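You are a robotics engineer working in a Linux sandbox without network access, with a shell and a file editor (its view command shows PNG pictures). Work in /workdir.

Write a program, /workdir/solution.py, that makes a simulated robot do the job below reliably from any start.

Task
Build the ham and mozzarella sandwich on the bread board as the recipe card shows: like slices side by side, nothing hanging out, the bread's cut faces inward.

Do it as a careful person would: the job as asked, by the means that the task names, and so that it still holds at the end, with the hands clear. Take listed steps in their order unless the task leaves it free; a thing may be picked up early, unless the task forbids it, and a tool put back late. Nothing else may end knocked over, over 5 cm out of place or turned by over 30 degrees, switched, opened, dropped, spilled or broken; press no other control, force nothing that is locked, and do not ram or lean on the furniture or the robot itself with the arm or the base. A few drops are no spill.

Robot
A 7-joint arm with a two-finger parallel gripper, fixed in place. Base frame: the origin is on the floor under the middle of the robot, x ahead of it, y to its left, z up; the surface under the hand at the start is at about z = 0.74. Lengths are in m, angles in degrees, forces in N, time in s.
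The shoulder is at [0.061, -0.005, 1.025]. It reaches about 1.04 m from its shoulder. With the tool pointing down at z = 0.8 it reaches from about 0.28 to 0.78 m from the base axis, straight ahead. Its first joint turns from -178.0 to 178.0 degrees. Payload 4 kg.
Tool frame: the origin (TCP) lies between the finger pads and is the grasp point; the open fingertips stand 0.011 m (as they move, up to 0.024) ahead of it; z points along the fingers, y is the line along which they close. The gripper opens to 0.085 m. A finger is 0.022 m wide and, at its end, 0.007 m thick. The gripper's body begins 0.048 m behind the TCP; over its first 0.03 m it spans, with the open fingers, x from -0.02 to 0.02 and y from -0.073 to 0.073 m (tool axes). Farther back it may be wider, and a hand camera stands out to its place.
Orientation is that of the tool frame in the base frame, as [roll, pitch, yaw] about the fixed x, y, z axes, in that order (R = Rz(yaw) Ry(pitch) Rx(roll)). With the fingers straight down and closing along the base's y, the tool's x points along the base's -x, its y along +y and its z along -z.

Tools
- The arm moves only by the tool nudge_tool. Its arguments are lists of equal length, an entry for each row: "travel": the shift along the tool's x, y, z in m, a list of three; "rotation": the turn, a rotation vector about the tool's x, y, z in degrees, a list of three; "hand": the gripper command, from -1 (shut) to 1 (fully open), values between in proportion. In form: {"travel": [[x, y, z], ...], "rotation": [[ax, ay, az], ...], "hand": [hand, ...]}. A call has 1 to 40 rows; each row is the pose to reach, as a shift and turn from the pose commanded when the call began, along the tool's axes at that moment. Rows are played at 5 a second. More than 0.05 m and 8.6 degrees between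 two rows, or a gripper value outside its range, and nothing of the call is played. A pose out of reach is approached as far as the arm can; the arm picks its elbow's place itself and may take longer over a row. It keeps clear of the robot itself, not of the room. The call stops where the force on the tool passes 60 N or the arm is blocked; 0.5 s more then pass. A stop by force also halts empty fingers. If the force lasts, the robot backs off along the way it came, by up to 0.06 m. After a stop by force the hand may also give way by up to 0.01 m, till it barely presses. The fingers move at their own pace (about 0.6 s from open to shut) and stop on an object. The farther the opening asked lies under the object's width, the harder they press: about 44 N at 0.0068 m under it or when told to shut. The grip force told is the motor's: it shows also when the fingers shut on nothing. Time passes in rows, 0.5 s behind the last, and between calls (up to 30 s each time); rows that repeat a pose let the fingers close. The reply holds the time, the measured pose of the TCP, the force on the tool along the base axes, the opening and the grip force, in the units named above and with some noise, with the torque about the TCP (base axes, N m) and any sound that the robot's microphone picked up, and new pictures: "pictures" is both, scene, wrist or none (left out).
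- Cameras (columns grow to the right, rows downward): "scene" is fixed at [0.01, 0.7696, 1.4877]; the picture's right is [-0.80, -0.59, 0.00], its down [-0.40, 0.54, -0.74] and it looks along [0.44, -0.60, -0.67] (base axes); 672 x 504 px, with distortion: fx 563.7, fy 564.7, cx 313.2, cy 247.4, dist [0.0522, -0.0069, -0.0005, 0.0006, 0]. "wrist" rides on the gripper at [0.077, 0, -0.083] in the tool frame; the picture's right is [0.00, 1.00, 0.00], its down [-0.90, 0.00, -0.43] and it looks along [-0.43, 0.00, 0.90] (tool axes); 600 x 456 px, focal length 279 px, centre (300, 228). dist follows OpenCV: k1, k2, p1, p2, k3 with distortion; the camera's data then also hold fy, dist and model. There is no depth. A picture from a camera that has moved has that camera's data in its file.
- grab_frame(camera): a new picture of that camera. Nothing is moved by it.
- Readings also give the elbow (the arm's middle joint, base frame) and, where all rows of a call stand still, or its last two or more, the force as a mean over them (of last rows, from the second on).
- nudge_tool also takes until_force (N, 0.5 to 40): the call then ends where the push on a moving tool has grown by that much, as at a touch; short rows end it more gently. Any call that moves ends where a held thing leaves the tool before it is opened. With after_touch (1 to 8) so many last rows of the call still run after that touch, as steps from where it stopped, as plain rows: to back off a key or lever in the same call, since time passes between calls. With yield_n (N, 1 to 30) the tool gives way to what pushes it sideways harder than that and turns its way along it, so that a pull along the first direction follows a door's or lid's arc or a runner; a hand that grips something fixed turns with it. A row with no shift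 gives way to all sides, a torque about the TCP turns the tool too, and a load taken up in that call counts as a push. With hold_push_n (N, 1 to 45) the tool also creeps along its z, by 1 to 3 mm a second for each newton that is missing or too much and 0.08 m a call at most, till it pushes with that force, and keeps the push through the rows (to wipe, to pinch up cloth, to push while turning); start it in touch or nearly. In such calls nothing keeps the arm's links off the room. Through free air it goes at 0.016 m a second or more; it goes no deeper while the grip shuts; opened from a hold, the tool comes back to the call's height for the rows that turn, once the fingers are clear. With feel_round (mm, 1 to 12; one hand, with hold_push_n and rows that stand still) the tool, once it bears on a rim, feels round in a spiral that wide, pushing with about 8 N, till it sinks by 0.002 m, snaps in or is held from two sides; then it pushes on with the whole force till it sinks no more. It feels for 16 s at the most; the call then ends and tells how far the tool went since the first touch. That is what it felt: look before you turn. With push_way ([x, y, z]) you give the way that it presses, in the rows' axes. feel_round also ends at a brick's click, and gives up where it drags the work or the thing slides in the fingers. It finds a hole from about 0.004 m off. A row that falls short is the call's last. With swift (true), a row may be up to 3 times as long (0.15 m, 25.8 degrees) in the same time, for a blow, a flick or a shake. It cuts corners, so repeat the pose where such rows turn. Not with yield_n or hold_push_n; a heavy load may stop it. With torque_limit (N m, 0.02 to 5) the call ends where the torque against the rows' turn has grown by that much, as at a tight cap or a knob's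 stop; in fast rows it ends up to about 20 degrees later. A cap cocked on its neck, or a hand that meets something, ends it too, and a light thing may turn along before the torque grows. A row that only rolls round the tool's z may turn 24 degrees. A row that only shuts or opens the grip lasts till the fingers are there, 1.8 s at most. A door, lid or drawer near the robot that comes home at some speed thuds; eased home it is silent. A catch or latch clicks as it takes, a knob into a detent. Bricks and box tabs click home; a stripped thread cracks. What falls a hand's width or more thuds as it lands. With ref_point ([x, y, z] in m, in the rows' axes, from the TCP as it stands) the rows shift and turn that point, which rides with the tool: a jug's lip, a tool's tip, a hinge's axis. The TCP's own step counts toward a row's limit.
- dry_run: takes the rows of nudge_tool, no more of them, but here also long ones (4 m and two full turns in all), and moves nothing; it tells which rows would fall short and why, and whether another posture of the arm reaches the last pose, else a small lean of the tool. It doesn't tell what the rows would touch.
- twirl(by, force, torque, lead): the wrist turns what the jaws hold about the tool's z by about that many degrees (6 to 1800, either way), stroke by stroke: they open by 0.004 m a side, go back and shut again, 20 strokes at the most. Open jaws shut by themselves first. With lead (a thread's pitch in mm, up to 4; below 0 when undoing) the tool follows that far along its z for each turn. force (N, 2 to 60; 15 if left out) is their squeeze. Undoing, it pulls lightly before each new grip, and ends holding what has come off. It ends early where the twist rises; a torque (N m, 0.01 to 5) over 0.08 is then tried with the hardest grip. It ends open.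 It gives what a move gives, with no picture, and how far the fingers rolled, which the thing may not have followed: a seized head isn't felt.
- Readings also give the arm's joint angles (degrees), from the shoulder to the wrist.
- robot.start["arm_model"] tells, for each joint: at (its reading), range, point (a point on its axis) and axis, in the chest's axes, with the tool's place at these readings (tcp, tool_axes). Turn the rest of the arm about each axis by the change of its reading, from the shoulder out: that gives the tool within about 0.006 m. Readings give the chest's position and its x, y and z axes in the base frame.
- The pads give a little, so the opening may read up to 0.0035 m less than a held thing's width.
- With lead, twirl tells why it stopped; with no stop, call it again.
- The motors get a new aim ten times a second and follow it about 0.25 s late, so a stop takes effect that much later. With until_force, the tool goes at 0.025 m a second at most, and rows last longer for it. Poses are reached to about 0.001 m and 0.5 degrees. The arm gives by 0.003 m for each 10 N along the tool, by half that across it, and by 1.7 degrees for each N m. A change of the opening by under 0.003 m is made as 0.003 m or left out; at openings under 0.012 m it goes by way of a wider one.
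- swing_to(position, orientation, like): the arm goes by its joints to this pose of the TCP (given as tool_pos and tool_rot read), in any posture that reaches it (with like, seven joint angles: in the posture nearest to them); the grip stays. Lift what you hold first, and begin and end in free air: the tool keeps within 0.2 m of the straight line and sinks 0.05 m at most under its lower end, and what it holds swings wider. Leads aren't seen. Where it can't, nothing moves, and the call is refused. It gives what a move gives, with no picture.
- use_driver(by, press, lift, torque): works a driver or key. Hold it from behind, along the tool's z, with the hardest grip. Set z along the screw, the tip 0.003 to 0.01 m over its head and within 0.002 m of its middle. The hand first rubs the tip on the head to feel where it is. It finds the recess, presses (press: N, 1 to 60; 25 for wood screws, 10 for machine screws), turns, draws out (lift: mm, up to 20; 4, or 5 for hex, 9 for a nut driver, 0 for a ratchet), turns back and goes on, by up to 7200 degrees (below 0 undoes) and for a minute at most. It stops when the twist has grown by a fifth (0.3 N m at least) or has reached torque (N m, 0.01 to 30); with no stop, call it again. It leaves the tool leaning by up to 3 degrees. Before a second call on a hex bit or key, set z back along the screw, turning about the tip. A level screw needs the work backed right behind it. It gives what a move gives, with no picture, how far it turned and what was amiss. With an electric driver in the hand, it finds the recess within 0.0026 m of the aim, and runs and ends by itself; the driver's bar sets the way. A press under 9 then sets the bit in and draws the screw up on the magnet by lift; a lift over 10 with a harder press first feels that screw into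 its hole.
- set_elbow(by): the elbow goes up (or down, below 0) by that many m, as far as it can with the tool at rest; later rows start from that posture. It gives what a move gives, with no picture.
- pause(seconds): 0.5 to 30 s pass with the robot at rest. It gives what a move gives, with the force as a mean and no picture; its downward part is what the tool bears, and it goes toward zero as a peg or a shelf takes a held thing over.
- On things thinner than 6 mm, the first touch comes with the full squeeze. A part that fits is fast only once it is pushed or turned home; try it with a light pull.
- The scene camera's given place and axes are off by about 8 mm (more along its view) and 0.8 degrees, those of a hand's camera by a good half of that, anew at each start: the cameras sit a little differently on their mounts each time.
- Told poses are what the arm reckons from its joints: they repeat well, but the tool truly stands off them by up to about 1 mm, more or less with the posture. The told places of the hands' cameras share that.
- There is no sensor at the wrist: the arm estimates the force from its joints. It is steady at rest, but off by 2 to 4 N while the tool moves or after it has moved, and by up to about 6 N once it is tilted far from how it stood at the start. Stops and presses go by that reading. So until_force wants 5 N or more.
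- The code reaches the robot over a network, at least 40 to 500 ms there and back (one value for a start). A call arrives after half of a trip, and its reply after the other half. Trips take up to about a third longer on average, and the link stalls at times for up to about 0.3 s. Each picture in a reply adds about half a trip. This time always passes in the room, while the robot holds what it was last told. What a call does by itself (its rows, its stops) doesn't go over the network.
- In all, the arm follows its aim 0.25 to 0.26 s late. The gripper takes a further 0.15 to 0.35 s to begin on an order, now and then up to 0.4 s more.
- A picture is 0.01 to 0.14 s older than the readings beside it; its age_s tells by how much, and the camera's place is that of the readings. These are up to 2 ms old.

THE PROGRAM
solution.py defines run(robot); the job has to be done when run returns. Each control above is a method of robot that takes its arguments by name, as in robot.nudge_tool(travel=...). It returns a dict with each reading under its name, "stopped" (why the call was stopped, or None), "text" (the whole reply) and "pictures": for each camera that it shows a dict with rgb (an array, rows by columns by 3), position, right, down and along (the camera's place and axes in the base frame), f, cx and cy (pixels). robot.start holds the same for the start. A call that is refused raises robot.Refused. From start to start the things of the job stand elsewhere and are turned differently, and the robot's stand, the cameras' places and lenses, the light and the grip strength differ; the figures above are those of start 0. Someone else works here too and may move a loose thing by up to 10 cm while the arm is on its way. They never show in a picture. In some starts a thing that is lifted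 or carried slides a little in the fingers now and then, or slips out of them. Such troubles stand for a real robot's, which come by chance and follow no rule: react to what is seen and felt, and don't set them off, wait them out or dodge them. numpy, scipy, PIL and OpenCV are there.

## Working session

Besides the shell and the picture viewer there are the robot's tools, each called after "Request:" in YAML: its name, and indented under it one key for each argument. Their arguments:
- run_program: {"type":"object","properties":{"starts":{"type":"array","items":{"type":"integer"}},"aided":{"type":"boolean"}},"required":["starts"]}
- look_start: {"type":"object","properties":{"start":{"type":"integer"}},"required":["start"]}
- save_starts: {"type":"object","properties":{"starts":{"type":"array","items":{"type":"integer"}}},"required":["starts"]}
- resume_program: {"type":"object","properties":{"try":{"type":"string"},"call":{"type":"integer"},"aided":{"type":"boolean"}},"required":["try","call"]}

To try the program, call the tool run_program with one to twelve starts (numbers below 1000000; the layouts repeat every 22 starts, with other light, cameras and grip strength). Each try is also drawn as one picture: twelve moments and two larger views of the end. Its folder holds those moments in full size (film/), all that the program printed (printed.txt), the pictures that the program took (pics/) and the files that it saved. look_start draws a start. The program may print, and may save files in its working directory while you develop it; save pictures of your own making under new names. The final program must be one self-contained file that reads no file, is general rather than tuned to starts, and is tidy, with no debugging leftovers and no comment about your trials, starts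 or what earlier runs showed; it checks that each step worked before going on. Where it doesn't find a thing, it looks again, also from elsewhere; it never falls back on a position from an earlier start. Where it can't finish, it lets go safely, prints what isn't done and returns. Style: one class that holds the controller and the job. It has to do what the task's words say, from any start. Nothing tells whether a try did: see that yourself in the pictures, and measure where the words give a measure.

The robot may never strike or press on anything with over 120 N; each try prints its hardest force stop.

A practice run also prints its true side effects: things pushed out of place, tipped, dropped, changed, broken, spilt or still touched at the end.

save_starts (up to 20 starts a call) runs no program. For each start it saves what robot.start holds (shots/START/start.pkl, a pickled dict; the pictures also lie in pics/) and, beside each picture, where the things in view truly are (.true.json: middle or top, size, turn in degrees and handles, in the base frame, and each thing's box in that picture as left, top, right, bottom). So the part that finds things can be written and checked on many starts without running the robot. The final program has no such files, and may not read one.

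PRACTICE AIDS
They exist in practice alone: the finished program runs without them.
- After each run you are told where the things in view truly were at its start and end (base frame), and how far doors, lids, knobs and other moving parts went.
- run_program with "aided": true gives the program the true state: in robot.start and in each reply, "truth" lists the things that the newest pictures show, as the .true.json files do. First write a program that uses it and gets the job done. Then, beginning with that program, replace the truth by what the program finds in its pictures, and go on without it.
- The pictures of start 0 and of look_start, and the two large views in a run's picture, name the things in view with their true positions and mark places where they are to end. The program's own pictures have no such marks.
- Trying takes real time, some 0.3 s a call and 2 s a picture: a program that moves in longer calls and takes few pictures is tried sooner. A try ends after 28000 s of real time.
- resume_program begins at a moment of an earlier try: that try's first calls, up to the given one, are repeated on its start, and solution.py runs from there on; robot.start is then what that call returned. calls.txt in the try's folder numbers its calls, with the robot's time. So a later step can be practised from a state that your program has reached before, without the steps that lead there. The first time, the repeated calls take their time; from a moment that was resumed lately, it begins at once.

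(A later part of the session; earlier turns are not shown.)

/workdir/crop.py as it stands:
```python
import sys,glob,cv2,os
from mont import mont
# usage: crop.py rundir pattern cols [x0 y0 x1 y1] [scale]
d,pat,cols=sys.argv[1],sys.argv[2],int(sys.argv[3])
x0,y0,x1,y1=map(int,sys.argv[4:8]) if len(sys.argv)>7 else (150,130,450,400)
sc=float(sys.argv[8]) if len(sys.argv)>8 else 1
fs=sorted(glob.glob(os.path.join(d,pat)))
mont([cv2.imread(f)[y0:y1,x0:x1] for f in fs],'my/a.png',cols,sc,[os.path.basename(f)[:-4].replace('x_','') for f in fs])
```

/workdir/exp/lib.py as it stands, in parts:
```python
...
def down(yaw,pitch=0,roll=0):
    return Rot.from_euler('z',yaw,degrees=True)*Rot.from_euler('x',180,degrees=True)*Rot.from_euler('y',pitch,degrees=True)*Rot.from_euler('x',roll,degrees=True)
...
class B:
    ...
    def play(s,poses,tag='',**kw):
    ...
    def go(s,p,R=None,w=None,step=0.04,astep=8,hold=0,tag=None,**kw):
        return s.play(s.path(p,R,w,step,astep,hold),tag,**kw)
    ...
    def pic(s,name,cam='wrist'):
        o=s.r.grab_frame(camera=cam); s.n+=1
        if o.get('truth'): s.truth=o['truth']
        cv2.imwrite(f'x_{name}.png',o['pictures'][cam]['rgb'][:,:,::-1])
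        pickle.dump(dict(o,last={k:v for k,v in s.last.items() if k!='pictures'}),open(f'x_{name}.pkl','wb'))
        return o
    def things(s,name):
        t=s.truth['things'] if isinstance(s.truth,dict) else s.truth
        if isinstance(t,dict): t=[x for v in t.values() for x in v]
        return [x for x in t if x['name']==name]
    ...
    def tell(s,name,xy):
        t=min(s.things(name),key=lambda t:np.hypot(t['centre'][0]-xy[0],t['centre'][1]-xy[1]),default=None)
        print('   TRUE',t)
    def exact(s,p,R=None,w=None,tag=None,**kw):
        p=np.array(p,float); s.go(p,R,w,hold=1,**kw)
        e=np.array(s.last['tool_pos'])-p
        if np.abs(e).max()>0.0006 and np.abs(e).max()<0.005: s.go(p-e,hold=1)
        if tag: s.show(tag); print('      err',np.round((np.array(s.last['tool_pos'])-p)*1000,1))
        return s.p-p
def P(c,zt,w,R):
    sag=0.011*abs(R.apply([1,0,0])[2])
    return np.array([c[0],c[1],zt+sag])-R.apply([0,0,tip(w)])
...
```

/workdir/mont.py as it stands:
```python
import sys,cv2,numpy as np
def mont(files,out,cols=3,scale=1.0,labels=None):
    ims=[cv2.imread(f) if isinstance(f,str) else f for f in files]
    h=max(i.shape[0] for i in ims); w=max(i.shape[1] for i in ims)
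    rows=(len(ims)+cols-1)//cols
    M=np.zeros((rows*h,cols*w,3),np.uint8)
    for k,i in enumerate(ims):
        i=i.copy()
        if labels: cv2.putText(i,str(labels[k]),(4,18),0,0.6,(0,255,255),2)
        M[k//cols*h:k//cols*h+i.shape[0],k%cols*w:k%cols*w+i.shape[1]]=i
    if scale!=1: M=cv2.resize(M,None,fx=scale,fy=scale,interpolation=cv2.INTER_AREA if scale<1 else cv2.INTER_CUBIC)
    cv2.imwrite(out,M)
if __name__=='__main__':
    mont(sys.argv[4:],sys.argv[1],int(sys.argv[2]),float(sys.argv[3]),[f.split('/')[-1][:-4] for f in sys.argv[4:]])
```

View /workdir/my/a.png

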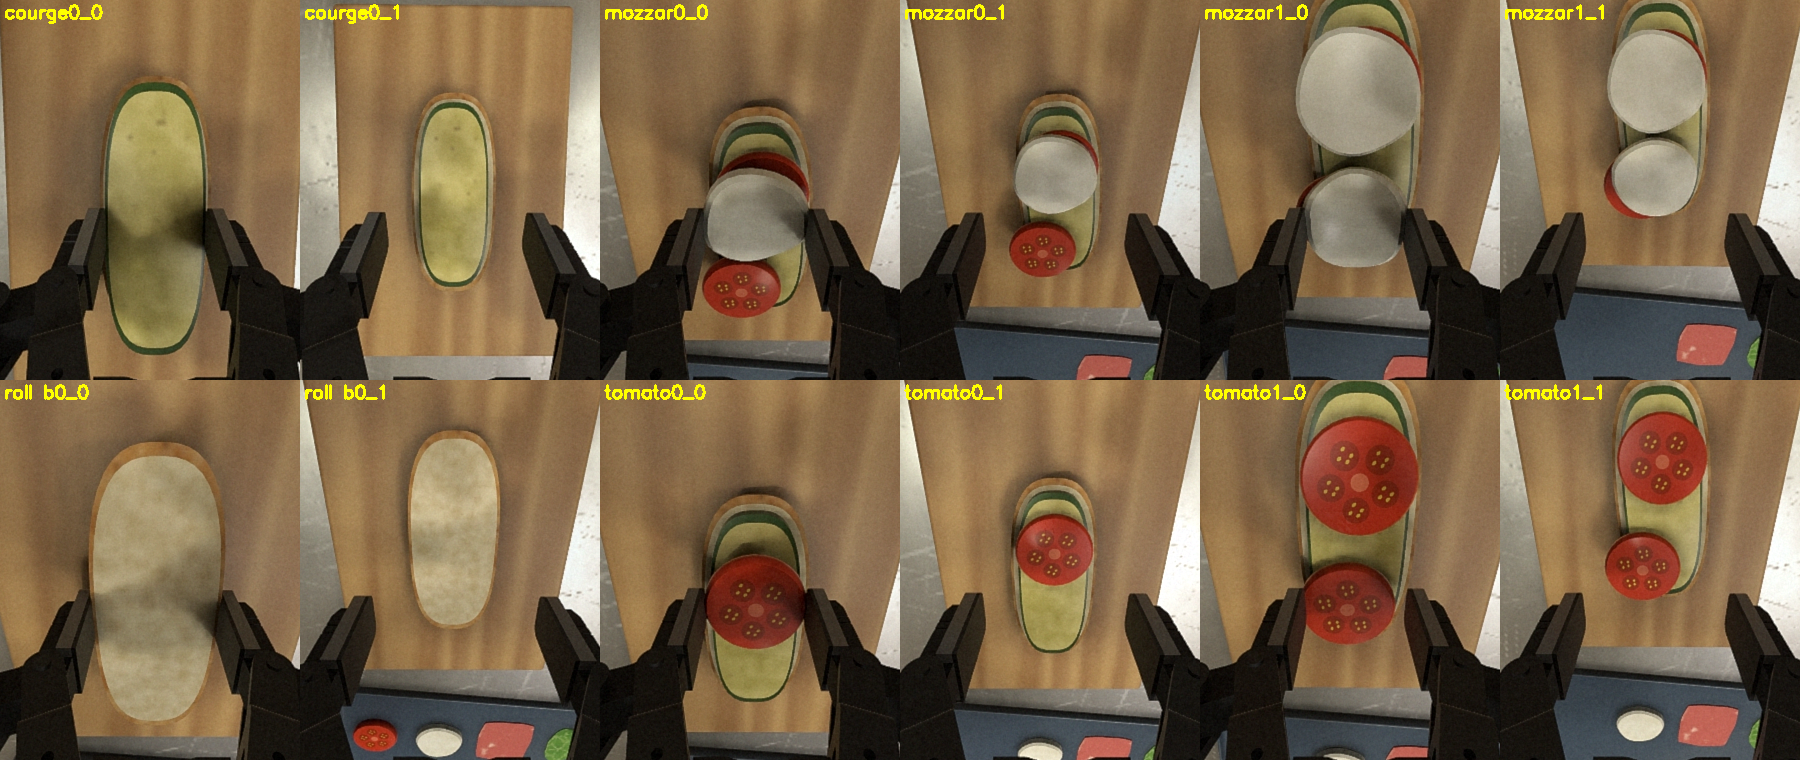

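```bash
cd /workdir
cat > exp/e5.py <<'E'
H=[((0.583,-0.043),79.2),((0.563,-0.149),80.1)]; K=[((0.651,-0.056),79.2),((0.631,-0.162),79.4)]
def run(robot):
    b=B(robot); b.w=0.064
    bd=np.array([0.539,0.229]); by=86; u=np.array([math.cos(math.radians(by)),math.sin(math.radians(by))])
    jobs=[('h0','ham slice',H[0],0.070,[0.062,0.054,0.046,0.038,0.030,0.022],0.033,0.797),('h1','ham slice',H[1],0.070,[0.062,0.054,0.046,0.038,0.030,0.022,0.013],-0.033,0.797),
          ('k0','rocket leaf',K[0],0.042,[0.034,0.026,0.019],0.033,0.799),('k1','rocket leaf',K[1],0.042,[0.031,0.023],-0.033,0.799)]
    for nm,name,(c,yaw),w0,ws,off,zp in jobs:
        zf=0.7435; R=down(yaw); w1=ws[-1]
        b.go([c[0],c[1],0.84],R,w=w0)
        d=b.exact(P(c,zf+0.012,w0,R))
        b.go(P(c,zf,w0,R)+d,step=0.01,hold=1,tag=nm+' down')
        b.play([(P(c,zf,w,R)+d,R,w) for w in ws for _ in (0,1)]+[(P(c,zf,w1,R)+d,R,w1)]*2,'shut'); b.pic(nm+'_1')
        b.go(P(c,0.83,w1,R),step=0.01,hold=1,tag='lift'); b.pic(nm+'_2'); b.tell(name,c)
        q=bd+u*off; R=down(by)
        b.go(P(q,0.83,w1,R),R,step=0.03)
        d=b.exact(P(q,zp+0.015,w1,R))
        b.go(P(q,zp+0.002,w1,R)+d,step=0.005,hold=1,tag='set'); b.pic(nm+'_3')
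        b.go(b.p,w=w0,hold=3); b.pic(nm+'_4')
        b.go(P(q,0.84,w1,R),step=0.02,hold=2); b.pic(nm+'_5'); b.tell(name,q); print('   aim',q)
    print('.'*1500)
E
cat exp/lib.py exp/e5.py > solution.py; cat > show.sh <<'E'
cd /workdir; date; d=$(ls -d runs/* | tail -1); echo $d; cat $d/printed.txt | grep -v '^\.\.\.' | cut -c1-330| sed 's/t=.*\] e=/e=/; s/.corners.: .*.top_z/top_z/'; python3 crop.py $d 'x_*.png' "$@"
E
```

```text
(no output)
```

Request:
resume_program:
  try: "007_start0"
  call: 78
  aided: true

```text
start 0: the program ran to its end; ended at 240 s after 67 calls; force stops 0; side effects: none; picture: runs/008_start0/film.png
truly, at the start (base frame, m): roll bottom middle [0.453, 0.522, 0.753], turned -83.0 degrees; courgette slice middle [0.622, 0.543, 0.747], turned -83.0 degrees; tomato slice middle [0.435, -0.015, 0.748], turned -51.0 degrees; tomato slice middle [0.415, -0.121, 0.748], turned -1.0 degrees; mozzarella slice middle [0.506, -0.028, 0.749]; mozzarella slice middle [0.487, -0.134, 0.749]; ham slice middle [0.583, -0.043, 0.745], its own corners [[0.562, -0.006, 0.745], [0.55, -0.069, 0.745], [0.604, -0.08, 0.745], [0.616, -0.016, 0.745]], 100% lying open; ham slice middle [0.562, -0.149, 0.745], its own corners [[0.541, -0.112, 0.745], [0.53, -0.175, 0.745], [0.583, -0.185, 0.745], [0.596, -0.122, 0.745]], 100% lying open; rocket leaf middle [0.651, -0.056, 0.745], its own corners [[0.643, -0.03, 0.745], [0.634, -0.077, 0.745], [0.66, -0.083, 0.745], [0.669, -0.034, 0.745]], 100% lying open; rocket leaf middle [0.631, -0.162, 0.745], its own corners [[0.623, -0.135, 0.746], [0.614, -0.183, 0.746], [0.639, -0.188, 0.746], [0.649, -0.14, 0.746]], 100% lying open; roll top middle [0.537, 0.533, 0.756], turned -83.0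 degrees; bread board middle [0.538, 0.229, 0.748], turned 86.0 degrees; blue platter middle [0.536, -0.089, 0.745], turned -101.0 degrees
truly, at the end (base frame, m): roll bottom middle [0.543, 0.231, 0.765], turned -90.0 degrees; courgette slice middle [0.543, 0.231, 0.778], turned -90.0 degrees; tomato slice middle [0.544, 0.259, 0.785], turned 48.0 degrees; tomato slice middle [0.528, 0.192, 0.785], turned 83.0 degrees; mozzarella slice middle [0.54, 0.256, 0.794]; mozzarella slice middle [0.536, 0.201, 0.794]; ham slice middle [0.585, -0.044, 0.745], its own corners [[0.564, -0.007, 0.745], [0.551, -0.069, 0.745], [0.605, -0.081, 0.745], [0.619, -0.018, 0.745]], 100% lying open; ham slice middle [0.585, 0.195, 0.765], its own corners [[0.595, 0.228, 0.757], [0.591, 0.163, 0.757], [0.594, 0.162, 0.774], [0.602, 0.226, 0.772]], 55% lying open; rocket leaf middle [0.542, 0.263, 0.802], its own corners [[0.531, 0.288, 0.802], [0.528, 0.24, 0.8], [0.552, 0.238, 0.799], [0.555, 0.287, 0.801]], 100% lying open; rocket leaf middle [0.535, 0.196, 0.801], its own corners [[0.524, 0.222, 0.802], [0.52, 0.173, 0.799], [0.545, 0.171, 0.799], [0.55, 0.219, 0.802]], 100% lying open; roll top middle [0.537, 0.533, 0.756], turned -83.0 degrees; bread board middle [0.538, 0.229, 0.748], turned 86.0 degrees; blue platter middle [0.536, -0.089, 0.745], turned -101.0 degrees; recipe card middle [0.859, 0.201, 0.873], turned -88.0 degrees; blue platter middle [0.557, 0.535, 0.745], turned -83.0 degrees
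0.0425(0.0420) g=0.2 
55 shut t=226.9 p=[0.6312, -0.1618, 0.7679] e=[-0.1, -0.8, 0.6] F=[1.9, 0.4, 1.9] w=0.0215(0.0230) g=0.0 
57 lift t=229.6 p=[0.631, -0.1626, 0.8551] e=[0.0, -0.6, 0.9] F=[1.0, 0.0, -0.3] w=0.0215(0.0230) g=0.0 
   TRUE {'name': 'rocket leaf', 'centre': [0.631, -0.162, 0.839], 'corners': [[0.618, -0.192, 0.844], [0.63, -0.194, 0.845], [0.643, -0.133, 0.842], [0.631, -0.13, 0.84]], 'top_z': 0.847, 'own_corners': [[0.625, -0.136, 0.836], [0.617, -0.184, 0.838], [0.636, -0.188, 0.841], [0.646, -0.14, 0.837]], 'lies_open': 0.94}
62 set t=236.2 p=[0.5374, 0.1962, 0.8252] e=[-0.5, -0.9, -1.3] F=[0.8, -0.8, 2.8] w=0.0215(0.0230) g=0.1 
   TRUE {'name': 'rocket leaf', 'centre': [0.535, 0.196, 0.801], 'corners': [[0.525, 0.164, 0.799], [0.538, 0.163, 0.798], [0.55, 0.219, 0.802], [0.531, 0.228, 0.803]], 'top_z': 0.804, 'own_corners': [[0.524, 0.222, 0.802], [0.52, 0.173, 0.799], [0.545, 0.171, 0.799], [0.55, 0.219, 0.802]], 'lies_open': 1.0}
   aim [0.53669804 0.19608039]
.........................................................................................................................................................................................................................................................................................................................................................................................................................................................................................................................................................................................................................................................................................................................................................................................................................................................................................................................................................................................................................................................................................................................................................................................................................................................................................................................................................................................................................................................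...................................................................................................
```

```bash
bash /workdir/show.sh 5 150 100 450 400
```

```text
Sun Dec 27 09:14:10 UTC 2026
runs/008_start0
4 h0 down e=[-0.6, -0.9, -0.3] F=[2.0, 0.2, 0.8] w=0.0705(0.0700) g=0.0 
5 shut e=[-0.3, -1.2, -0.1] F=[2.2, 0.6, 0.1] w=0.0205(0.0220) g=0.1 
7 lift e=[0.2, -0.2, 0.0] F=[0.7, -0.3, 1.7] w=0.0232(0.0220) g=0.0 
   TRUE {'name': 'ham slice', 'centre': [0.585, -0.044, 0.745], top_z': 0.745, 'own_corners': [[0.564, -0.007, 0.745], [0.551, -0.069, 0.745], [0.605, -0.081, 0.745], [0.619, -0.018, 0.745]], 'lies_open': 1.0}
12 set e=[-1.0, -0.6, -2.1] F=[1.8, -0.8, -0.5] w=0.0232(0.0220) g=0.0 
   TRUE {'name': 'ham slice', 'centre': [0.585, -0.044, 0.745], top_z': 0.745, 'own_corners': [[0.564, -0.007, 0.745], [0.551, -0.069, 0.745], [0.605, -0.081, 0.745], [0.619, -0.018, 0.745]], 'lies_open': 1.0}
   aim [0.54130196 0.26191961]
21 h1 down e=[-0.2, -1.3, 1.3] F=[1.0, 0.1, 1.6] w=0.0707(0.0700) g=0.3 
22 shut e=[-0.1, -1.4, 1.6] F=[0.9, -0.5, -0.1] w=0.0105(0.0130) g=0.4 
24 lift e=[0.0, -1.1, 1.9] F=[1.0, -0.4, 1.2] w=0.0105(0.0130) g=0.3 
   TRUE {'name': 'ham slice', 'centre': [0.563, -0.151, 0.846], top_z': 0.862, 'own_corners': [[0.558, -0.117, 0.835], [0.547, -0.179, 0.835], [0.568, -0.183, 0.837], [0.578, -0.122, 0.834]], 'lies_open': 0.35}
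29 set e=[-0.6, -0.6, -0.9] F=[0.5, 0.4, 1.3] w=0.0105(0.0130) g=0.1 
   TRUE {'name': 'ham slice', 'centre': [0.584, 0.195, 0.767], top_z': 0.779, 'own_corners': [[0.595, 0.228, 0.757], [0.591, 0.163, 0.757], [0.592, 0.162, 0.779], [0.6, 0.226, 0.778]], 'lies_open': 0.54}
   aim [0.53669804 0.19608039]
37 k0 down e=[-0.4, -0.9, 0.2] F=[0.8, 0.4, 0.2] w=0.0425(0.0420) g=0.1 
38 shut e=[-0.3, -1.0, 0.2] F=[1.3, -0.1, -0.2] w=0.0165(0.0190) g=0.2 
40 lift e=[0.4, -0.3, 0.1] F=[1.7, 1.1, 0.8] w=0.0165(0.0190) g=0.1 
   TRUE {'name': 'rocket leaf', 'centre': [0.652, -0.055, 0.841], top_z': 0.849, 'own_corners': [[0.648, -0.03, 0.839], [0.639, -0.077, 0.838], [0.656, -0.081, 0.838], [0.664, -0.033, 0.838]], 'lies_open': 0.81}
45 set e=[-0.5, -0.9, -1.4] F=[0.3, 0.2, 0.3] w=0.0165(0.0190) g=0.1 
   TRUE {'name': 'rocket leaf', 'centre': [0.542, 0.263, 0.802], top_z': 0.806, 'own_corners': [[0.531, 0.288, 0.8], [0.528, 0.24, 0.801], [0.552, 0.238, 0.8], [0.555, 0.287, 0.8]], 'lies_open': 1.0}
   aim [0.54130196 0.26191961]
54 k1 down e=[-0.1, -0.6, 0.5] F=[1.9, 0.4, 1.9] w=0.0425(0.0420) g=0.2 
55 shut e=[-0.1, -0.8, 0.6] F=[1.9, 0.4, 1.9] w=0.0215(0.0230) g=0.0 
57 lift e=[0.0, -0.6, 0.9] F=[1.0, 0.0, -0.3] w=0.0215(0.0230) g=0.0 
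   TRUE {'name': 'rocket leaf', 'centre': [0.631, -0.162, 0.839], top_z': 0.847, 'own_corners': [[0.625, -0.136, 0.836], [0.617, -0.184, 0.838], [0.636, -0.188, 0.841], [0.646, -0.14, 0.837]], 'lies_open': 0.94}
62 set e=[-0.5, -0.9, -1.3] F=[0.8, -0.8, 2.8] w=0.0215(0.0230) g=0.1 
   TRUE {'name': 'rocket leaf', 'centre': [0.535, 0.196, 0.801], top_z': 0.804, 'own_corners': [[0.524, 0.222, 0.802], [0.52, 0.173, 0.799], [0.545, 0.171, 0.799], [0.55, 0.219, 0.802]], 'lies_open': 1.0}
   aim [0.53669804 0.19608039]
```

View /workdir/my/a.png

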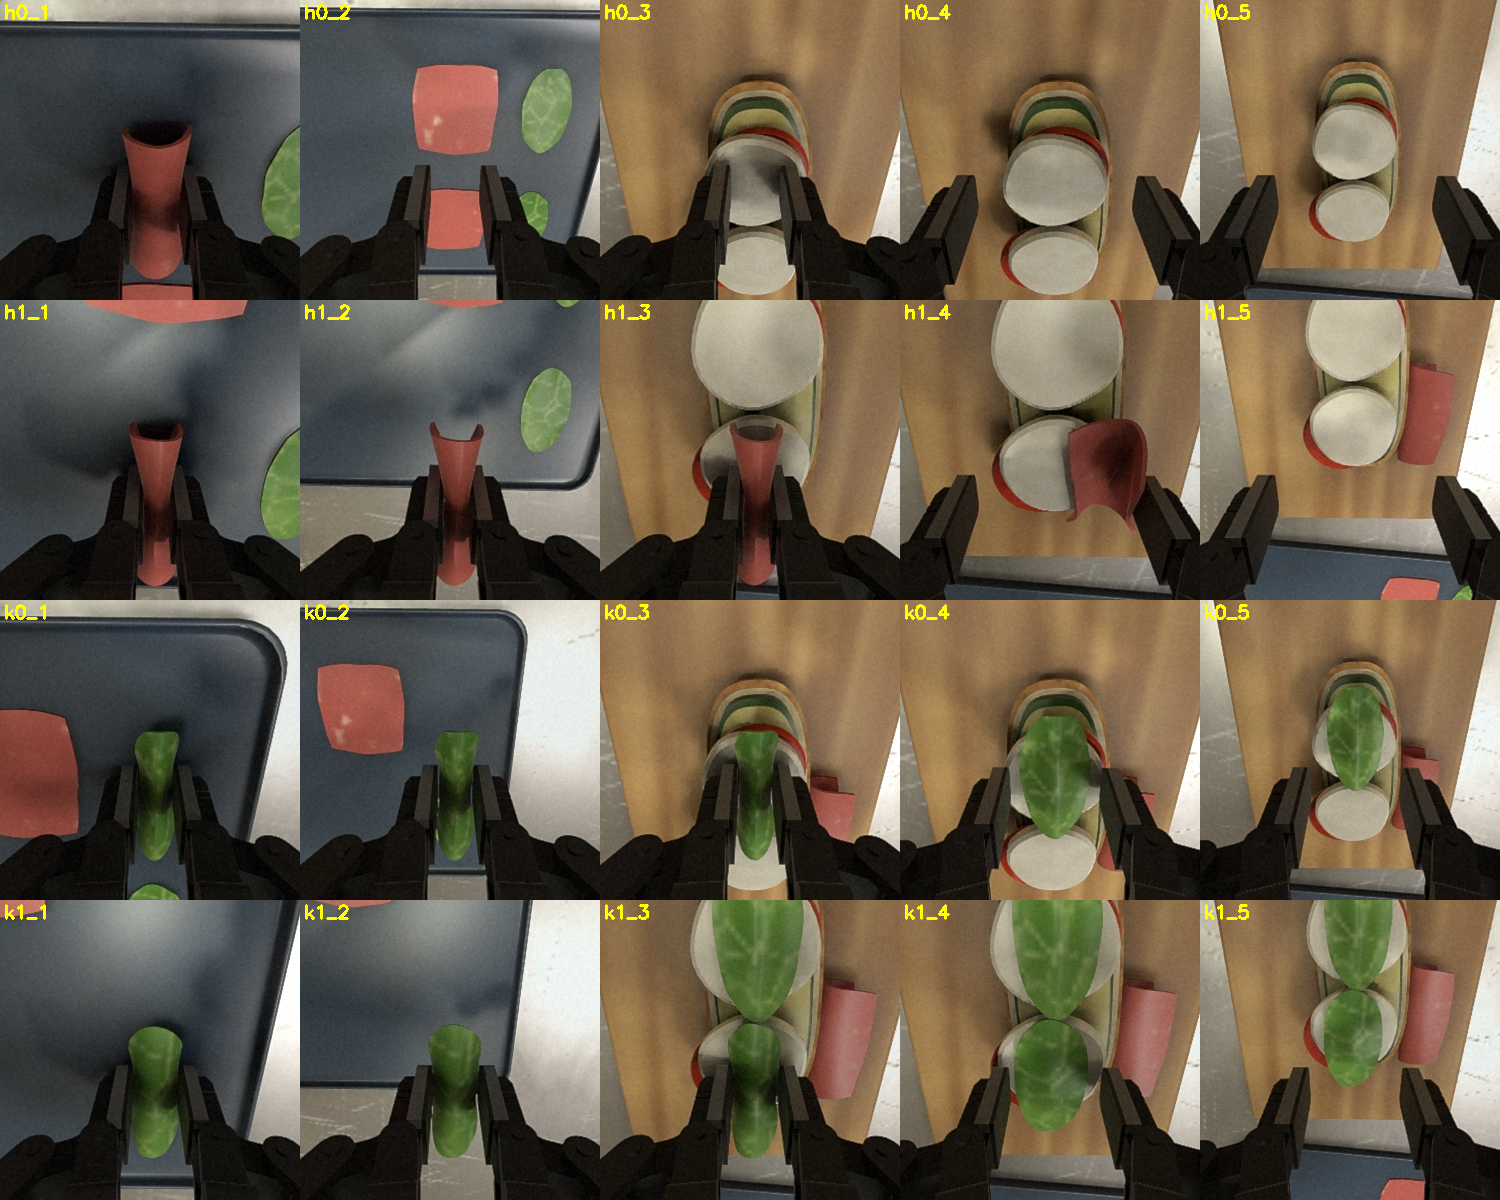

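```bash
cd /workdir
cat > exp/e6.py <<'E'
H=[((0.583,-0.043),79.2),((0.563,-0.149),80.1)]
def run(robot):
    b=B(robot); b.w=0.064
    bd=np.array([0.539,0.229]); by=86; u=np.array([math.cos(math.radians(by)),math.sin(math.radians(by))])
    jobs=[('h0',H[0],0.024,0.7435,[0.006],[0.014,0.022,0.030],0.033,0.7985),('h1',H[1],0.070,0.7435,[0.062,0.054,0.046,0.038,0.030,0.022,0.014],[0.021,0.029,0.037,0.045,0.06],-0.033,0.799)]
    for nm,(c,yaw),w0,zf,ws,wo,off,zp in jobs:
        R=down(yaw); w1=ws[-1]; name='ham slice'
        b.go([c[0],c[1],0.84],R,w=w0)
        d=b.exact(P(c,zf+0.012,w0,R))
        b.go(P(c,zf,w0,R)+d,step=0.01,hold=1,tag=nm+' down')
        b.play([(P(c,zf,w,R)+d,R,w) for w in ws for _ in (0,1)]+[(P(c,zf,w1,R)+d,R,w1)]*2,'shut'); b.pic(nm+'_1')
        b.go(P(c,0.83,w1,R),step=0.01,hold=1,tag='lift'); b.pic(nm+'_2'); b.tell(name,c)
        q=bd+u*off; R=down(by)
        b.go(P(q,0.83,w1,R),R,step=0.03)
        d=b.exact(P(q,zp+0.025,w1,R))
        b.go(P(q,zp,w1,R)+d,step=0.005,hold=1,tag='set'); b.pic(nm+'_3')
        for w in wo:
            b.go(P(q,zp,w,R)+d,w=w,hold=3); b.pic(nm+f'_4_{w*1000:.0f}')
        b.go(P(q,0.84,w1,R),step=0.01,hold=2); b.pic(nm+'_5'); b.tell(name,q); print('   aim',q)
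    print('.'*1500)
E
cat exp/lib.py exp/e6.py > solution.py
```

```text
(no output)
```

Request:
resume_program:
  try: "007_start0"
  call: 78
  aided: true

```text
start 0: the program ran to its end; ended at 189 s after 46 calls; force stops 0; side effects: none; picture: runs/009_start0/film.png
truly, at the start (base frame, m): roll bottom middle [0.453, 0.522, 0.753], turned -83.0 degrees; courgette slice middle [0.622, 0.543, 0.747], turned -83.0 degrees; tomato slice middle [0.435, -0.015, 0.748], turned -51.0 degrees; tomato slice middle [0.415, -0.121, 0.748], turned -1.0 degrees; mozzarella slice middle [0.506, -0.028, 0.749]; mozzarella slice middle [0.487, -0.134, 0.749]; ham slice middle [0.583, -0.043, 0.745], its own corners [[0.562, -0.006, 0.745], [0.55, -0.069, 0.745], [0.604, -0.08, 0.745], [0.616, -0.016, 0.745]], 100% lying open; ham slice middle [0.562, -0.149, 0.745], its own corners [[0.541, -0.112, 0.745], [0.53, -0.175, 0.745], [0.583, -0.185, 0.745], [0.596, -0.122, 0.745]], 100% lying open; rocket leaf middle [0.651, -0.056, 0.745], its own corners [[0.643, -0.03, 0.745], [0.634, -0.077, 0.745], [0.66, -0.083, 0.745], [0.669, -0.034, 0.745]], 100% lying open; rocket leaf middle [0.631, -0.162, 0.745], its own corners [[0.623, -0.135, 0.746], [0.614, -0.183, 0.746], [0.639, -0.188, 0.746], [0.649, -0.14, 0.746]], 100% lying open; roll top middle [0.537, 0.533, 0.756], turned -83.0 degrees; bread board middle [0.538, 0.229, 0.748], turned 86.0 degrees; blue platter middle [0.536, -0.089, 0.745], turned -101.0 degrees
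truly, at the end (base frame, m): roll bottom middle [0.543, 0.231, 0.765], turned -90.0 degrees; courgette slice middle [0.543, 0.231, 0.778], turned -90.0 degrees; tomato slice middle [0.544, 0.259, 0.785], turned 48.0 degrees; tomato slice middle [0.528, 0.191, 0.785], turned 83.0 degrees; mozzarella slice middle [0.54, 0.256, 0.794]; mozzarella slice middle [0.536, 0.201, 0.794]; ham slice middle [0.585, -0.044, 0.746], its own corners [[0.565, -0.008, 0.745], [0.552, -0.07, 0.745], [0.606, -0.081, 0.745], [0.616, -0.017, 0.745]], 100% lying open; ham slice middle [0.535, 0.193, 0.811], its own corners [[0.519, 0.227, 0.804], [0.513, 0.163, 0.803], [0.547, 0.161, 0.799], [0.555, 0.223, 0.803]], 69% lying open; rocket leaf middle [0.651, -0.056, 0.745], its own corners [[0.643, -0.03, 0.745], [0.634, -0.077, 0.745], [0.66, -0.083, 0.745], [0.669, -0.034, 0.745]], 100% lying open; rocket leaf middle [0.631, -0.162, 0.745], its own corners [[0.623, -0.135, 0.746], [0.614, -0.183, 0.746], [0.639, -0.188, 0.746], [0.649, -0.14, 0.746]], 100% lying open; roll top middle [0.537, 0.533, 0.756], turned -83.0 degrees; bread board middle [0.538, 0.229, 0.748], turned 86.0 degrees; blue platter middle [0.536, -0.089, 0.745], turned -101.0 degrees; recipe card middle [0.859, 0.201, 0.873], turned -88.0 degrees; blue platter middle [0.557, 0.535, 0.745], turned -83.0 degrees
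95(0.0700) g=0.9 
26 shut t=168.3 p=[0.5627, -0.1491, 0.7682] e=[-0.3, -1.2, 1.5] F=[0.8, 1.5, -0.3] w=0.0112(0.0140) g=0.0 
28 lift t=171.0 p=[0.5629, -0.1499, 0.8556] e=[-0.1, -0.9, 1.1] F=[0.9, -1.2, -0.5] w=0.0112(0.0140) g=0.3 
   TRUE {'name': 'ham slice', 'centre': [0.563, -0.15, 0.838], 'corners': [[0.546, -0.181, 0.839], [0.568, -0.185, 0.84], [0.577, -0.118, 0.837], [0.559, -0.115, 0.836]], 'top_z': 0.855, 'own_corners': [[0.558, -0.119, 0.822], [0.546, -0.18, 0.832], [0.568, -0.184, 0.833], [0.578, -0.123, 0.823]], 'lies_open': 0.37}
33 set t=178.0 p=[0.5364, 0.1958, 0.8235] e=[-0.7, -1.0, -0.8] F=[0.3, 0.0, 1.0] w=0.0112(0.0140) g=0.1 
   TRUE {'name': 'ham slice', 'centre': [0.535, 0.193, 0.811], 'corners': [[0.513, 0.163, 0.803], [0.544, 0.156, 0.811], [0.555, 0.223, 0.803], [0.519, 0.227, 0.804]], 'top_z': 0.823, 'own_corners': [[0.519, 0.227, 0.804], [0.513, 0.163, 0.803], [0.547, 0.161, 0.799], [0.555, 0.223, 0.803]], 'lies_open': 0.69}
   aim [0.53669804 0.19608039]
.........................................................................................................................................................................................................................................................................................................................................................................................................................................................................................................................................................................................................................................................................................................................................................................................................................................................................................................................................................................................................................................................................................................................................................................................................................................................................................................................................................................................................................................................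...................................................................................................
```

```bash
bash /workdir/show.sh 6 180 140 420 400
```

```text
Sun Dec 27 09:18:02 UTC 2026
runs/009_start0
4 h0 down e=[-0.8, -1.2, 2.0] F=[0.4, 0.5, 4.5] w=0.0245(0.0240) g=0.1 
5 shut e=[0.4, -1.4, 1.8] F=[1.4, 0.2, 4.8] w=0.0047(0.0060) g=0.5 
7 lift e=[-0.6, -0.7, -0.2] F=[1.4, -1.4, -0.3] w=0.0047(0.0060) g=0.0 
   TRUE {'name': 'ham slice', 'centre': [0.585, -0.044, 0.746], top_z': 0.751, 'own_corners': [[0.565, -0.008, 0.745], [0.552, -0.07, 0.745], [0.606, -0.081, 0.745], [0.616, -0.017, 0.745]], 'lies_open': 1.0}
12 set e=[-1.1, -0.5, -1.7] F=[1.8, -0.5, 1.3] w=0.0047(0.0060) g=0.1 
   TRUE {'name': 'ham slice', 'centre': [0.585, -0.044, 0.746], top_z': 0.751, 'own_corners': [[0.565, -0.008, 0.745], [0.552, -0.07, 0.745], [0.606, -0.081, 0.745], [0.616, -0.017, 0.745]], 'lies_open': 1.0}
   aim [0.54130196 0.26191961]
25 h1 down e=[-0.4, -1.1, 1.7] F=[2.0, 0.4, 0.4] w=0.0695(0.0700) g=0.9 
26 shut e=[-0.3, -1.2, 1.5] F=[0.8, 1.5, -0.3] w=0.0112(0.0140) g=0.0 
28 lift e=[-0.1, -0.9, 1.1] F=[0.9, -1.2, -0.5] w=0.0112(0.0140) g=0.3 
   TRUE {'name': 'ham slice', 'centre': [0.563, -0.15, 0.838], top_z': 0.855, 'own_corners': [[0.558, -0.119, 0.822], [0.546, -0.18, 0.832], [0.568, -0.184, 0.833], [0.578, -0.123, 0.823]], 'lies_open': 0.37}
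33 set e=[-0.7, -1.0, -0.8] F=[0.3, 0.0, 1.0] w=0.0112(0.0140) g=0.1 
   TRUE {'name': 'ham slice', 'centre': [0.535, 0.193, 0.811], top_z': 0.823, 'own_corners': [[0.519, 0.227, 0.804], [0.513, 0.163, 0.803], [0.547, 0.161, 0.799], [0.555, 0.223, 0.803]], 'lies_open': 0.69}
   aim [0.53669804 0.19608039]
```

View /workdir/my/a.png

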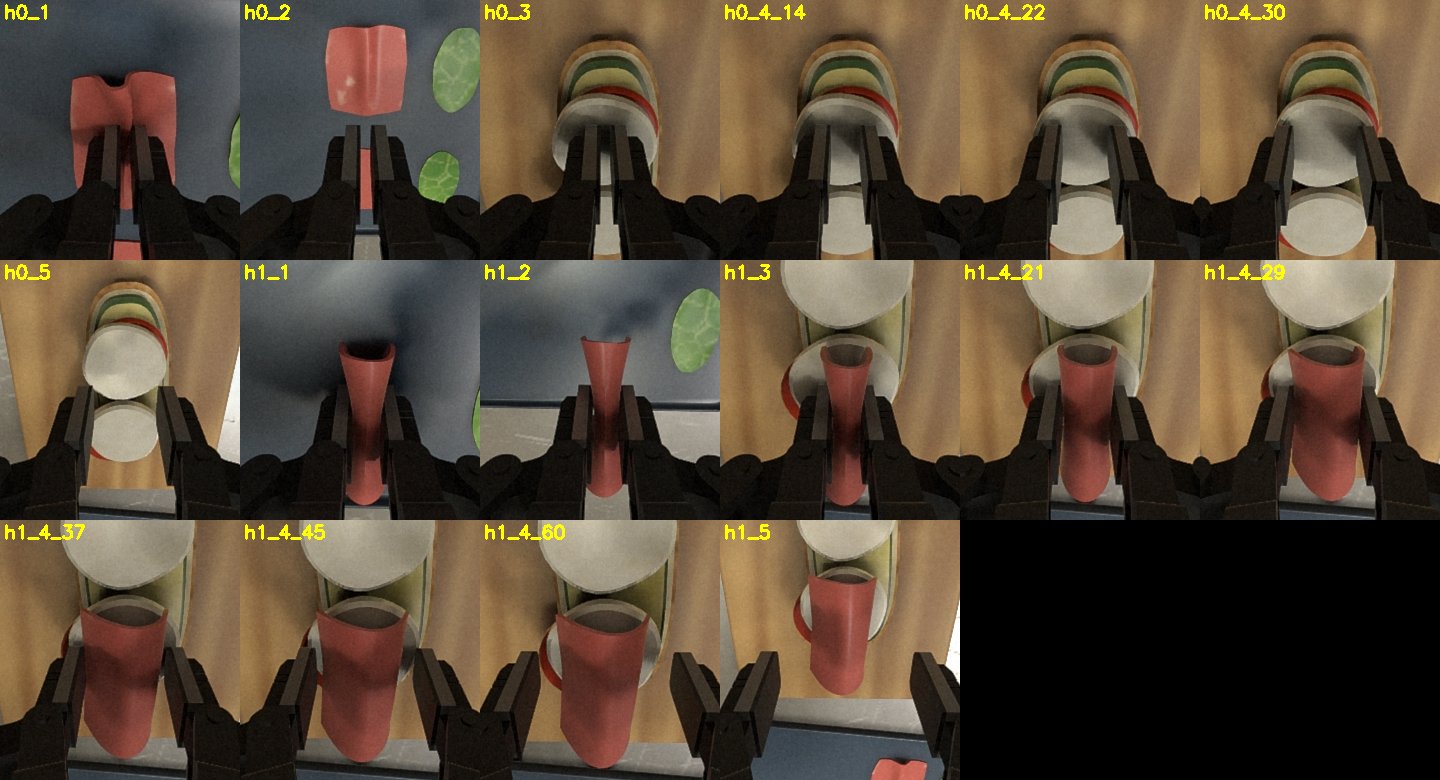

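```bash
cd /workdir; cat > exp/e7.py <<'E'
H=[((0.583,-0.043),79.2),((0.563,-0.149),80.1)]
def run(robot):
    b=B(robot); b.w=0.064
    bd=np.array([0.539,0.229]); by=86; u=np.array([math.cos(math.radians(by)),math.sin(math.radians(by))])
    jobs=[('h1',H[1],0.070,0.7438,[0.060,0.050,0.040,0.030,0.020,0.009],[0.018,0.027,0.036,0.045],-0.033,0.799),('h0',H[0],0.026,0.7435,[0.0],[0.014,0.028],0.033,0.7975)]
    for nm,(c,yaw),w0,zf,ws,wo,off,zp in jobs:
        R=down(yaw); w1=ws[-1]; name='ham slice'
        b.go([c[0],c[1],0.85],R,w=w0)
        d=b.exact(P(c,zf+0.012,w0,R))
        b.go(P(c,zf,w0,R)+d,step=0.01,hold=1,tag=nm+' down')
        b.play([(P(c,zf,w,R)+d,R,w) for w in ws for _ in (0,1)]+[(P(c,zf,w1,R)+d,R,w1)]*2,'shut'); b.pic(nm+'_1')
        b.go(P(c,0.84,w1,R),step=0.015,hold=1,tag='lift'); b.pic(nm+'_2'); b.tell(name,c)
        q=bd+u*off; R=down(by)
        b.go(P(q,0.84,w1,R),R,step=0.03)
        d=b.exact(P(q,zp+0.025,w1,R))
        b.go(P(q,zp,w1,R)+d,step=0.005,hold=1,tag='set'); b.pic(nm+'_3')
        b.play([(P(q,zp,w,R)+d,R,w) for w in wo for _ in range(4)],'open'); b.pic(nm+'_4')
        b.go(P(q,0.832,w1,R)+d,step=0.01); b.pic(nm+'_5'); b.tell(name,q)
        if nm=='h1':
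            b.go(b.p,w=0.016,hold=2)
            b.go(P(q,0.811,w1,R)+d,step=0.004); b.pic(nm+'_6')
            b.go(P(q,0.7985,w1,R)+d,step=0.003,hold=2,tag='press'); b.pic(nm+'_7')
            b.go(P(q,0.835,w1,R)+d,step=0.01,hold=3); b.pic(nm+'_8'); b.tell(name,q)
        print('   aim',q)
    b.go(P(bd,0.86,w1,R),w=0.085,hold=3); b.pic('z'); print(b.things(name))
    print('.'*1500)
E
cat exp/lib.py exp/e7.py > solution.py
```

```text
(no output)
```

Request:
resume_program:
  try: "007_start0"
  call: 78
  aided: true

```text
start 0: the program ran to its end; ended at 197 s after 41 calls; force stops 0; side effects: none; picture: runs/010_start0/film.png
truly, at the start (base frame, m): roll bottom middle [0.453, 0.522, 0.753], turned -83.0 degrees; courgette slice middle [0.622, 0.543, 0.747], turned -83.0 degrees; tomato slice middle [0.435, -0.015, 0.748], turned -51.0 degrees; tomato slice middle [0.415, -0.121, 0.748], turned -1.0 degrees; mozzarella slice middle [0.506, -0.028, 0.749]; mozzarella slice middle [0.487, -0.134, 0.749]; ham slice middle [0.583, -0.043, 0.745], its own corners [[0.562, -0.006, 0.745], [0.55, -0.069, 0.745], [0.604, -0.08, 0.745], [0.616, -0.016, 0.745]], 100% lying open; ham slice middle [0.562, -0.149, 0.745], its own corners [[0.541, -0.112, 0.745], [0.53, -0.175, 0.745], [0.583, -0.185, 0.745], [0.596, -0.122, 0.745]], 100% lying open; rocket leaf middle [0.651, -0.056, 0.745], its own corners [[0.643, -0.03, 0.745], [0.634, -0.077, 0.745], [0.66, -0.083, 0.745], [0.669, -0.034, 0.745]], 100% lying open; rocket leaf middle [0.631, -0.162, 0.745], its own corners [[0.623, -0.135, 0.746], [0.614, -0.183, 0.746], [0.639, -0.188, 0.746], [0.649, -0.14, 0.746]], 100% lying open; roll top middle [0.537, 0.533, 0.756], turned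 -83.0 degrees; bread board middle [0.538, 0.229, 0.748], turned 86.0 degrees; blue platter middle [0.536, -0.089, 0.745], turned -101.0 degrees
truly, at the end (base frame, m): roll bottom middle [0.543, 0.231, 0.765], turned -90.0 degrees; courgette slice middle [0.543, 0.231, 0.778], turned -90.0 degrees; tomato slice middle [0.547, 0.259, 0.785], turned 45.0 degrees; tomato slice middle [0.528, 0.192, 0.785], turned 83.0 degrees; mozzarella slice middle [0.536, 0.201, 0.794]; ham slice middle [0.545, 0.263, 0.799], its own corners [[0.523, 0.296, 0.791], [0.517, 0.233, 0.797], [0.57, 0.232, 0.795], [0.57, 0.29, 0.791]], 96% lying open; ham slice middle [0.579, 0.196, 0.765], its own corners [[0.604, 0.225, 0.757], [0.592, 0.162, 0.757], [0.567, 0.166, 0.784], [0.576, 0.229, 0.786]], 62% lying open; rocket leaf middle [0.651, -0.056, 0.745], its own corners [[0.643, -0.03, 0.745], [0.634, -0.077, 0.745], [0.66, -0.083, 0.745], [0.669, -0.034, 0.745]], 100% lying open; rocket leaf middle [0.631, -0.162, 0.745], its own corners [[0.623, -0.135, 0.746], [0.614, -0.183, 0.746], [0.639, -0.188, 0.746], [0.649, -0.14, 0.746]], 100% lying open; roll top middle [0.537, 0.533, 0.756], turned -83.0 degrees; bread board middle [0.538, 0.229, 0.748], turned 86.0 degrees; recipe card middle [0.859, 0.201, 0.873], turned -88.0 degrees; blue platter middle [0.557, 0.535, 0.745], turned -83.0 degrees; blue platter middle [0.536, -0.089, 0.745], turned -101.0 degrees
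0.7, 0.5] F=[0.1, -0.8, 4.3] w=0.0285(0.0280) g=0.1 
   TRUE {'name': 'ham slice', 'centre': [0.545, 0.263, 0.799], 'corners': [[0.523, 0.296, 0.791], [0.517, 0.233, 0.797], [0.57, 0.232, 0.795], [0.566, 0.295, 0.795]], 'top_z': 0.806, 'own_corners': [[0.523, 0.296, 0.791], [0.517, 0.233, 0.797], [0.57, 0.232, 0.795], [0.57, 0.29, 0.791]], 'lies_open': 0.96}
   aim [0.54130196 0.26191961]
[{'name': 'ham slice', 'centre': [0.545, 0.263, 0.799], 'corners': [[0.523, 0.296, 0.791], [0.517, 0.233, 0.797], [0.57, 0.232, 0.795], [0.566, 0.295, 0.795]], 'top_z': 0.806, 'own_corners': [[0.523, 0.296, 0.791], [0.517, 0.233, 0.797], [0.57, 0.232, 0.795], [0.57, 0.29, 0.791]], 'lies_open': 0.96}, {'name': 'ham slice', 'centre': [0.579, 0.196, 0.765], 'corners': [[0.561, 0.163, 0.764], [0.592, 0.162, 0.757], [0.604, 0.225, 0.757], [0.574, 0.232, 0.765]], 'top_z': 0.788, 'own_corners': [[0.604, 0.225, 0.757], [0.592, 0.162, 0.757], [0.567, 0.166, 0.784], [0.576, 0.229, 0.786]], 'lies_open': 0.62}]
.........................................................................................................................................................................................................................................................................................................................................................................................................................................................................................................................................................................................................................................................................................................................................................................................................................................................................................................................................................................................................................................................................................................................................................................................................................................................................................................................................................................................................................................................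...................................................................................................
```

```bash
bash /workdir/show.sh 7 180 140 420 400
```

```text
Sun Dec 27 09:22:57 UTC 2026
runs/010_start0
4 h1 down e=[0.2, -0.8, 1.3] F=[1.9, 0.2, 1.8] w=0.0705(0.0700) g=0.3 
5 shut e=[-0.3, -1.4, 1.3] F=[1.8, 1.4, 1.0] w=0.008(0.0090) g=0.1 
7 lift e=[0.6, -0.8, 0.9] F=[1.1, -0.9, -1.0] w=0.008(0.0090) g=0.1 
   TRUE {'name': 'ham slice', 'centre': [0.563, -0.15, 0.855], top_z': 0.871, 'own_corners': [[0.559, -0.117, 0.843], [0.549, -0.178, 0.845], [0.567, -0.182, 0.846], [0.578, -0.12, 0.843]], 'lies_open': 0.29}
11 set e=[-0.4, -1.3, -1.0] F=[1.0, -0.4, 0.1] w=0.008(0.0090) g=0.3 
13 open e=[-0.1, -1.3, -1.0] F=[1.2, -0.2, 0.2] w=0.0447(0.0450) g=0.1 
   TRUE {'name': 'ham slice', 'centre': [0.579, 0.196, 0.765], top_z': 0.788, 'own_corners': [[0.604, 0.225, 0.757], [0.592, 0.162, 0.757], [0.567, 0.166, 0.784], [0.576, 0.229, 0.786]], 'lies_open': 0.62}
20 press e=[-0.2, -1.0, -0.7] F=[1.2, -0.4, -0.2] w=0.016(0.0160) g=0.0 
   TRUE {'name': 'ham slice', 'centre': [0.579, 0.196, 0.765], top_z': 0.788, 'own_corners': [[0.604, 0.225, 0.757], [0.592, 0.162, 0.757], [0.567, 0.166, 0.784], [0.576, 0.229, 0.786]], 'lies_open': 0.62}
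   aim [0.53669804 0.19608039]
26 h0 down e=[0.2, -1.1, 2.1] F=[1.6, -1.0, 3.1] w=0.026(0.0260) g=0.2 
27 shut e=[1.4, -1.2, 2.6] F=[2.1, -0.4, 3.7] w=0.0027(0.0000) g=9.5 
29 lift e=[0.4, -0.6, 0.4] F=[0.4, -0.3, 2.0] w=0.0027(0.0000) g=9.1 
   TRUE {'name': 'ham slice', 'centre': [0.583, -0.042, 0.83], top_z': 0.846, 'own_corners': [[0.579, -0.009, 0.82], [0.561, -0.069, 0.822], [0.589, -0.076, 0.819], [0.601, -0.014, 0.819]], 'lies_open': 0.46}
34 set e=[0.4, -0.6, 1.5] F=[-0.4, -0.1, 4.8] w=0.0027(0.0000) g=9.5 
36 open e=[-0.2, -0.7, 0.5] F=[0.1, -0.8, 4.3] w=0.0285(0.0280) g=0.1 
   TRUE {'name': 'ham slice', 'centre': [0.545, 0.263, 0.799], top_z': 0.806, 'own_corners': [[0.523, 0.296, 0.791], [0.517, 0.233, 0.797], [0.57, 0.232, 0.795], [0.57, 0.29, 0.791]], 'lies_open': 0.96}
   aim [0.54130196 0.26191961]
[{'name': 'ham slice', 'centre': [0.545, 0.263, 0.799], top_z': 0.806, 'own_corners': [[0.523, 0.296, 0.791], [0.517, 0.233, 0.797], [0.57, 0.232, 0.795], [0.57, 0.29, 0.791]], 'lies_open': 0.96}, {'name': 'ham slice', 'centr
```

View /workdir/my/a.png

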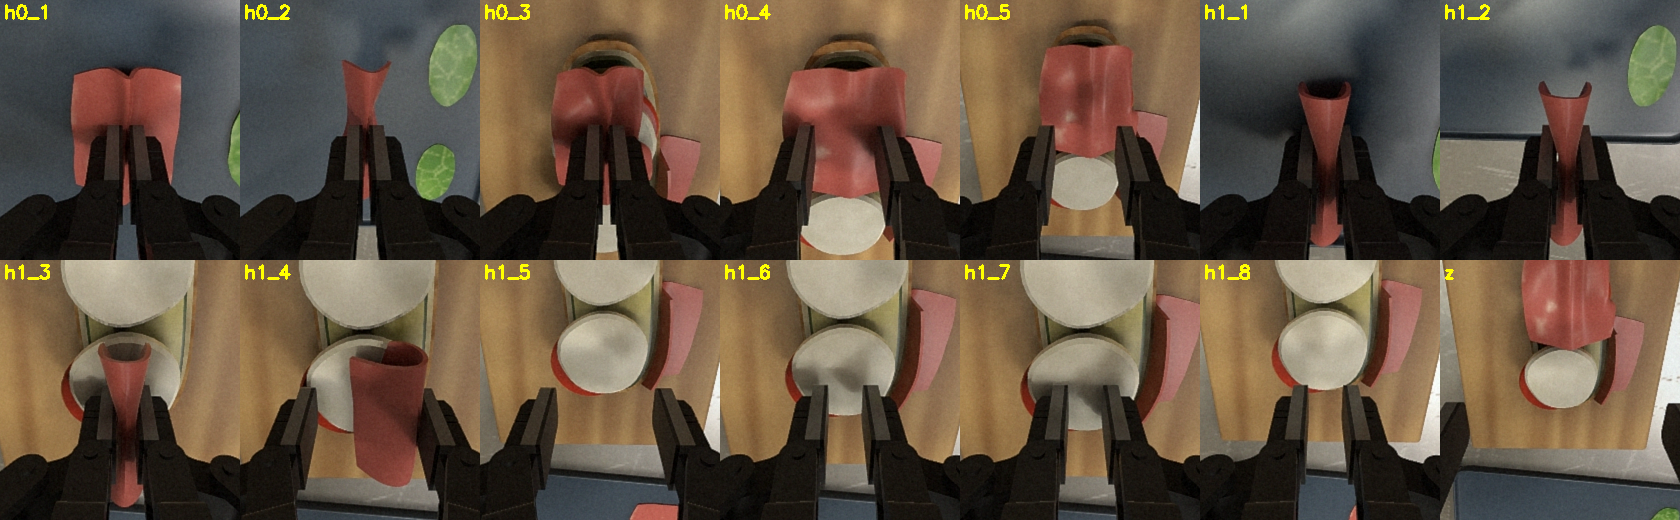

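```bash
cd /workdir
cat > exp/e8.py <<'E'
H=[((0.583,-0.043),79.2),((0.563,-0.149),80.1)]
def run(robot):
    b=B(robot); b.w=0.064; name='ham slice'
    bd=np.array([0.539,0.229]); by=86; u=np.array([math.cos(math.radians(by)),math.sin(math.radians(by))])
    for nm,(c,yaw),w0,side,off in [('h0',H[0],0.024,0.020,0.033),('h1',H[1],0.040,0,-0.033)]:
        R=down(yaw); w1=0; zf=0.7435; zp=0.7985
        c=np.array(c)-side*R.apply([0,1,0])[:2]
        b.go([c[0],c[1],0.85],R,w=w0)
        d=b.exact(P(c,zf+0.012,w0,R))
        b.go(P(c,zf,w0,R)+d,step=0.01,hold=1,tag=nm+' down')
        ws=[0.0] if side else [0.026,0.0]
        b.play([(P(c,zf,w,R)+d,R,w) for w in ws for _ in (0,1)]+[(P(c,zf,w1,R)+d,R,w1)]*2,'shut'); b.pic(nm+'_1')
        b.go(P(c,0.85,w1,R),step=0.015,hold=1,tag='lift'); b.pic(nm+'_2'); b.tell(name,c)
        q=bd+u*off; R=down(by); v=-R.apply([0,1,0])[:2]
        if side:
            b.go(P(q-0.028*v,0.85,w1,R),R,step=0.03)
            d=b.exact(P(q-0.028*v,zp+0.04,w1,R))
            pts=[(-0.028,0.032),(-0.022,0.027),(-0.016,0.022),(-0.01,0.017),(-0.004,0.012),(0.002,0.007),(0.006,0.004),(0.009,0.002),(0.009,0.002)]
            b.play([(P(q+a*v,zp+h,0,R)+d,R,0) for a,h in pts[:4]]); b.pic(nm+'_3')
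            b.play([(P(q+a*v,zp+h,0,R)+d,R,0) for a,h in pts[4:]],'set'); b.pic(nm+'_4'); b.tell(name,q)
            b.play([(P(q+(0.009+w/2)*v,zp+0.002,0,R)+d,R,w) for w in (0.014,0.028) for _ in range(3)],'open'); b.pic(nm+'_5')
        else:
            b.go(P(q,0.85,w1,R),R,step=0.03)
            d=b.exact(P(q,zp+0.025,w1,R)); b.pic(nm+'_3')
            b.go(P(q,zp-0.0005,w1,R)+d,step=0.005,hold=1,tag='set'); b.pic(nm+'_4')
            b.play([(P(q,zp-0.0005,w,R)+d,R,w) for w in (0.014,0.028,0.042) for _ in range(3)],'open'); b.pic(nm+'_5')
        b.go(P(q,0.85,w1,R)+d,step=0.01,hold=2); b.pic(nm+'_6'); b.tell(name,q)
        print('   aim',q)
    b.go(P(bd,0.86,w1,R),w=0.085,hold=3); b.pic('z')
    print('.'*1500)
E
cat exp/lib.py exp/e8.py > solution.py
```

```text
(no output)
```

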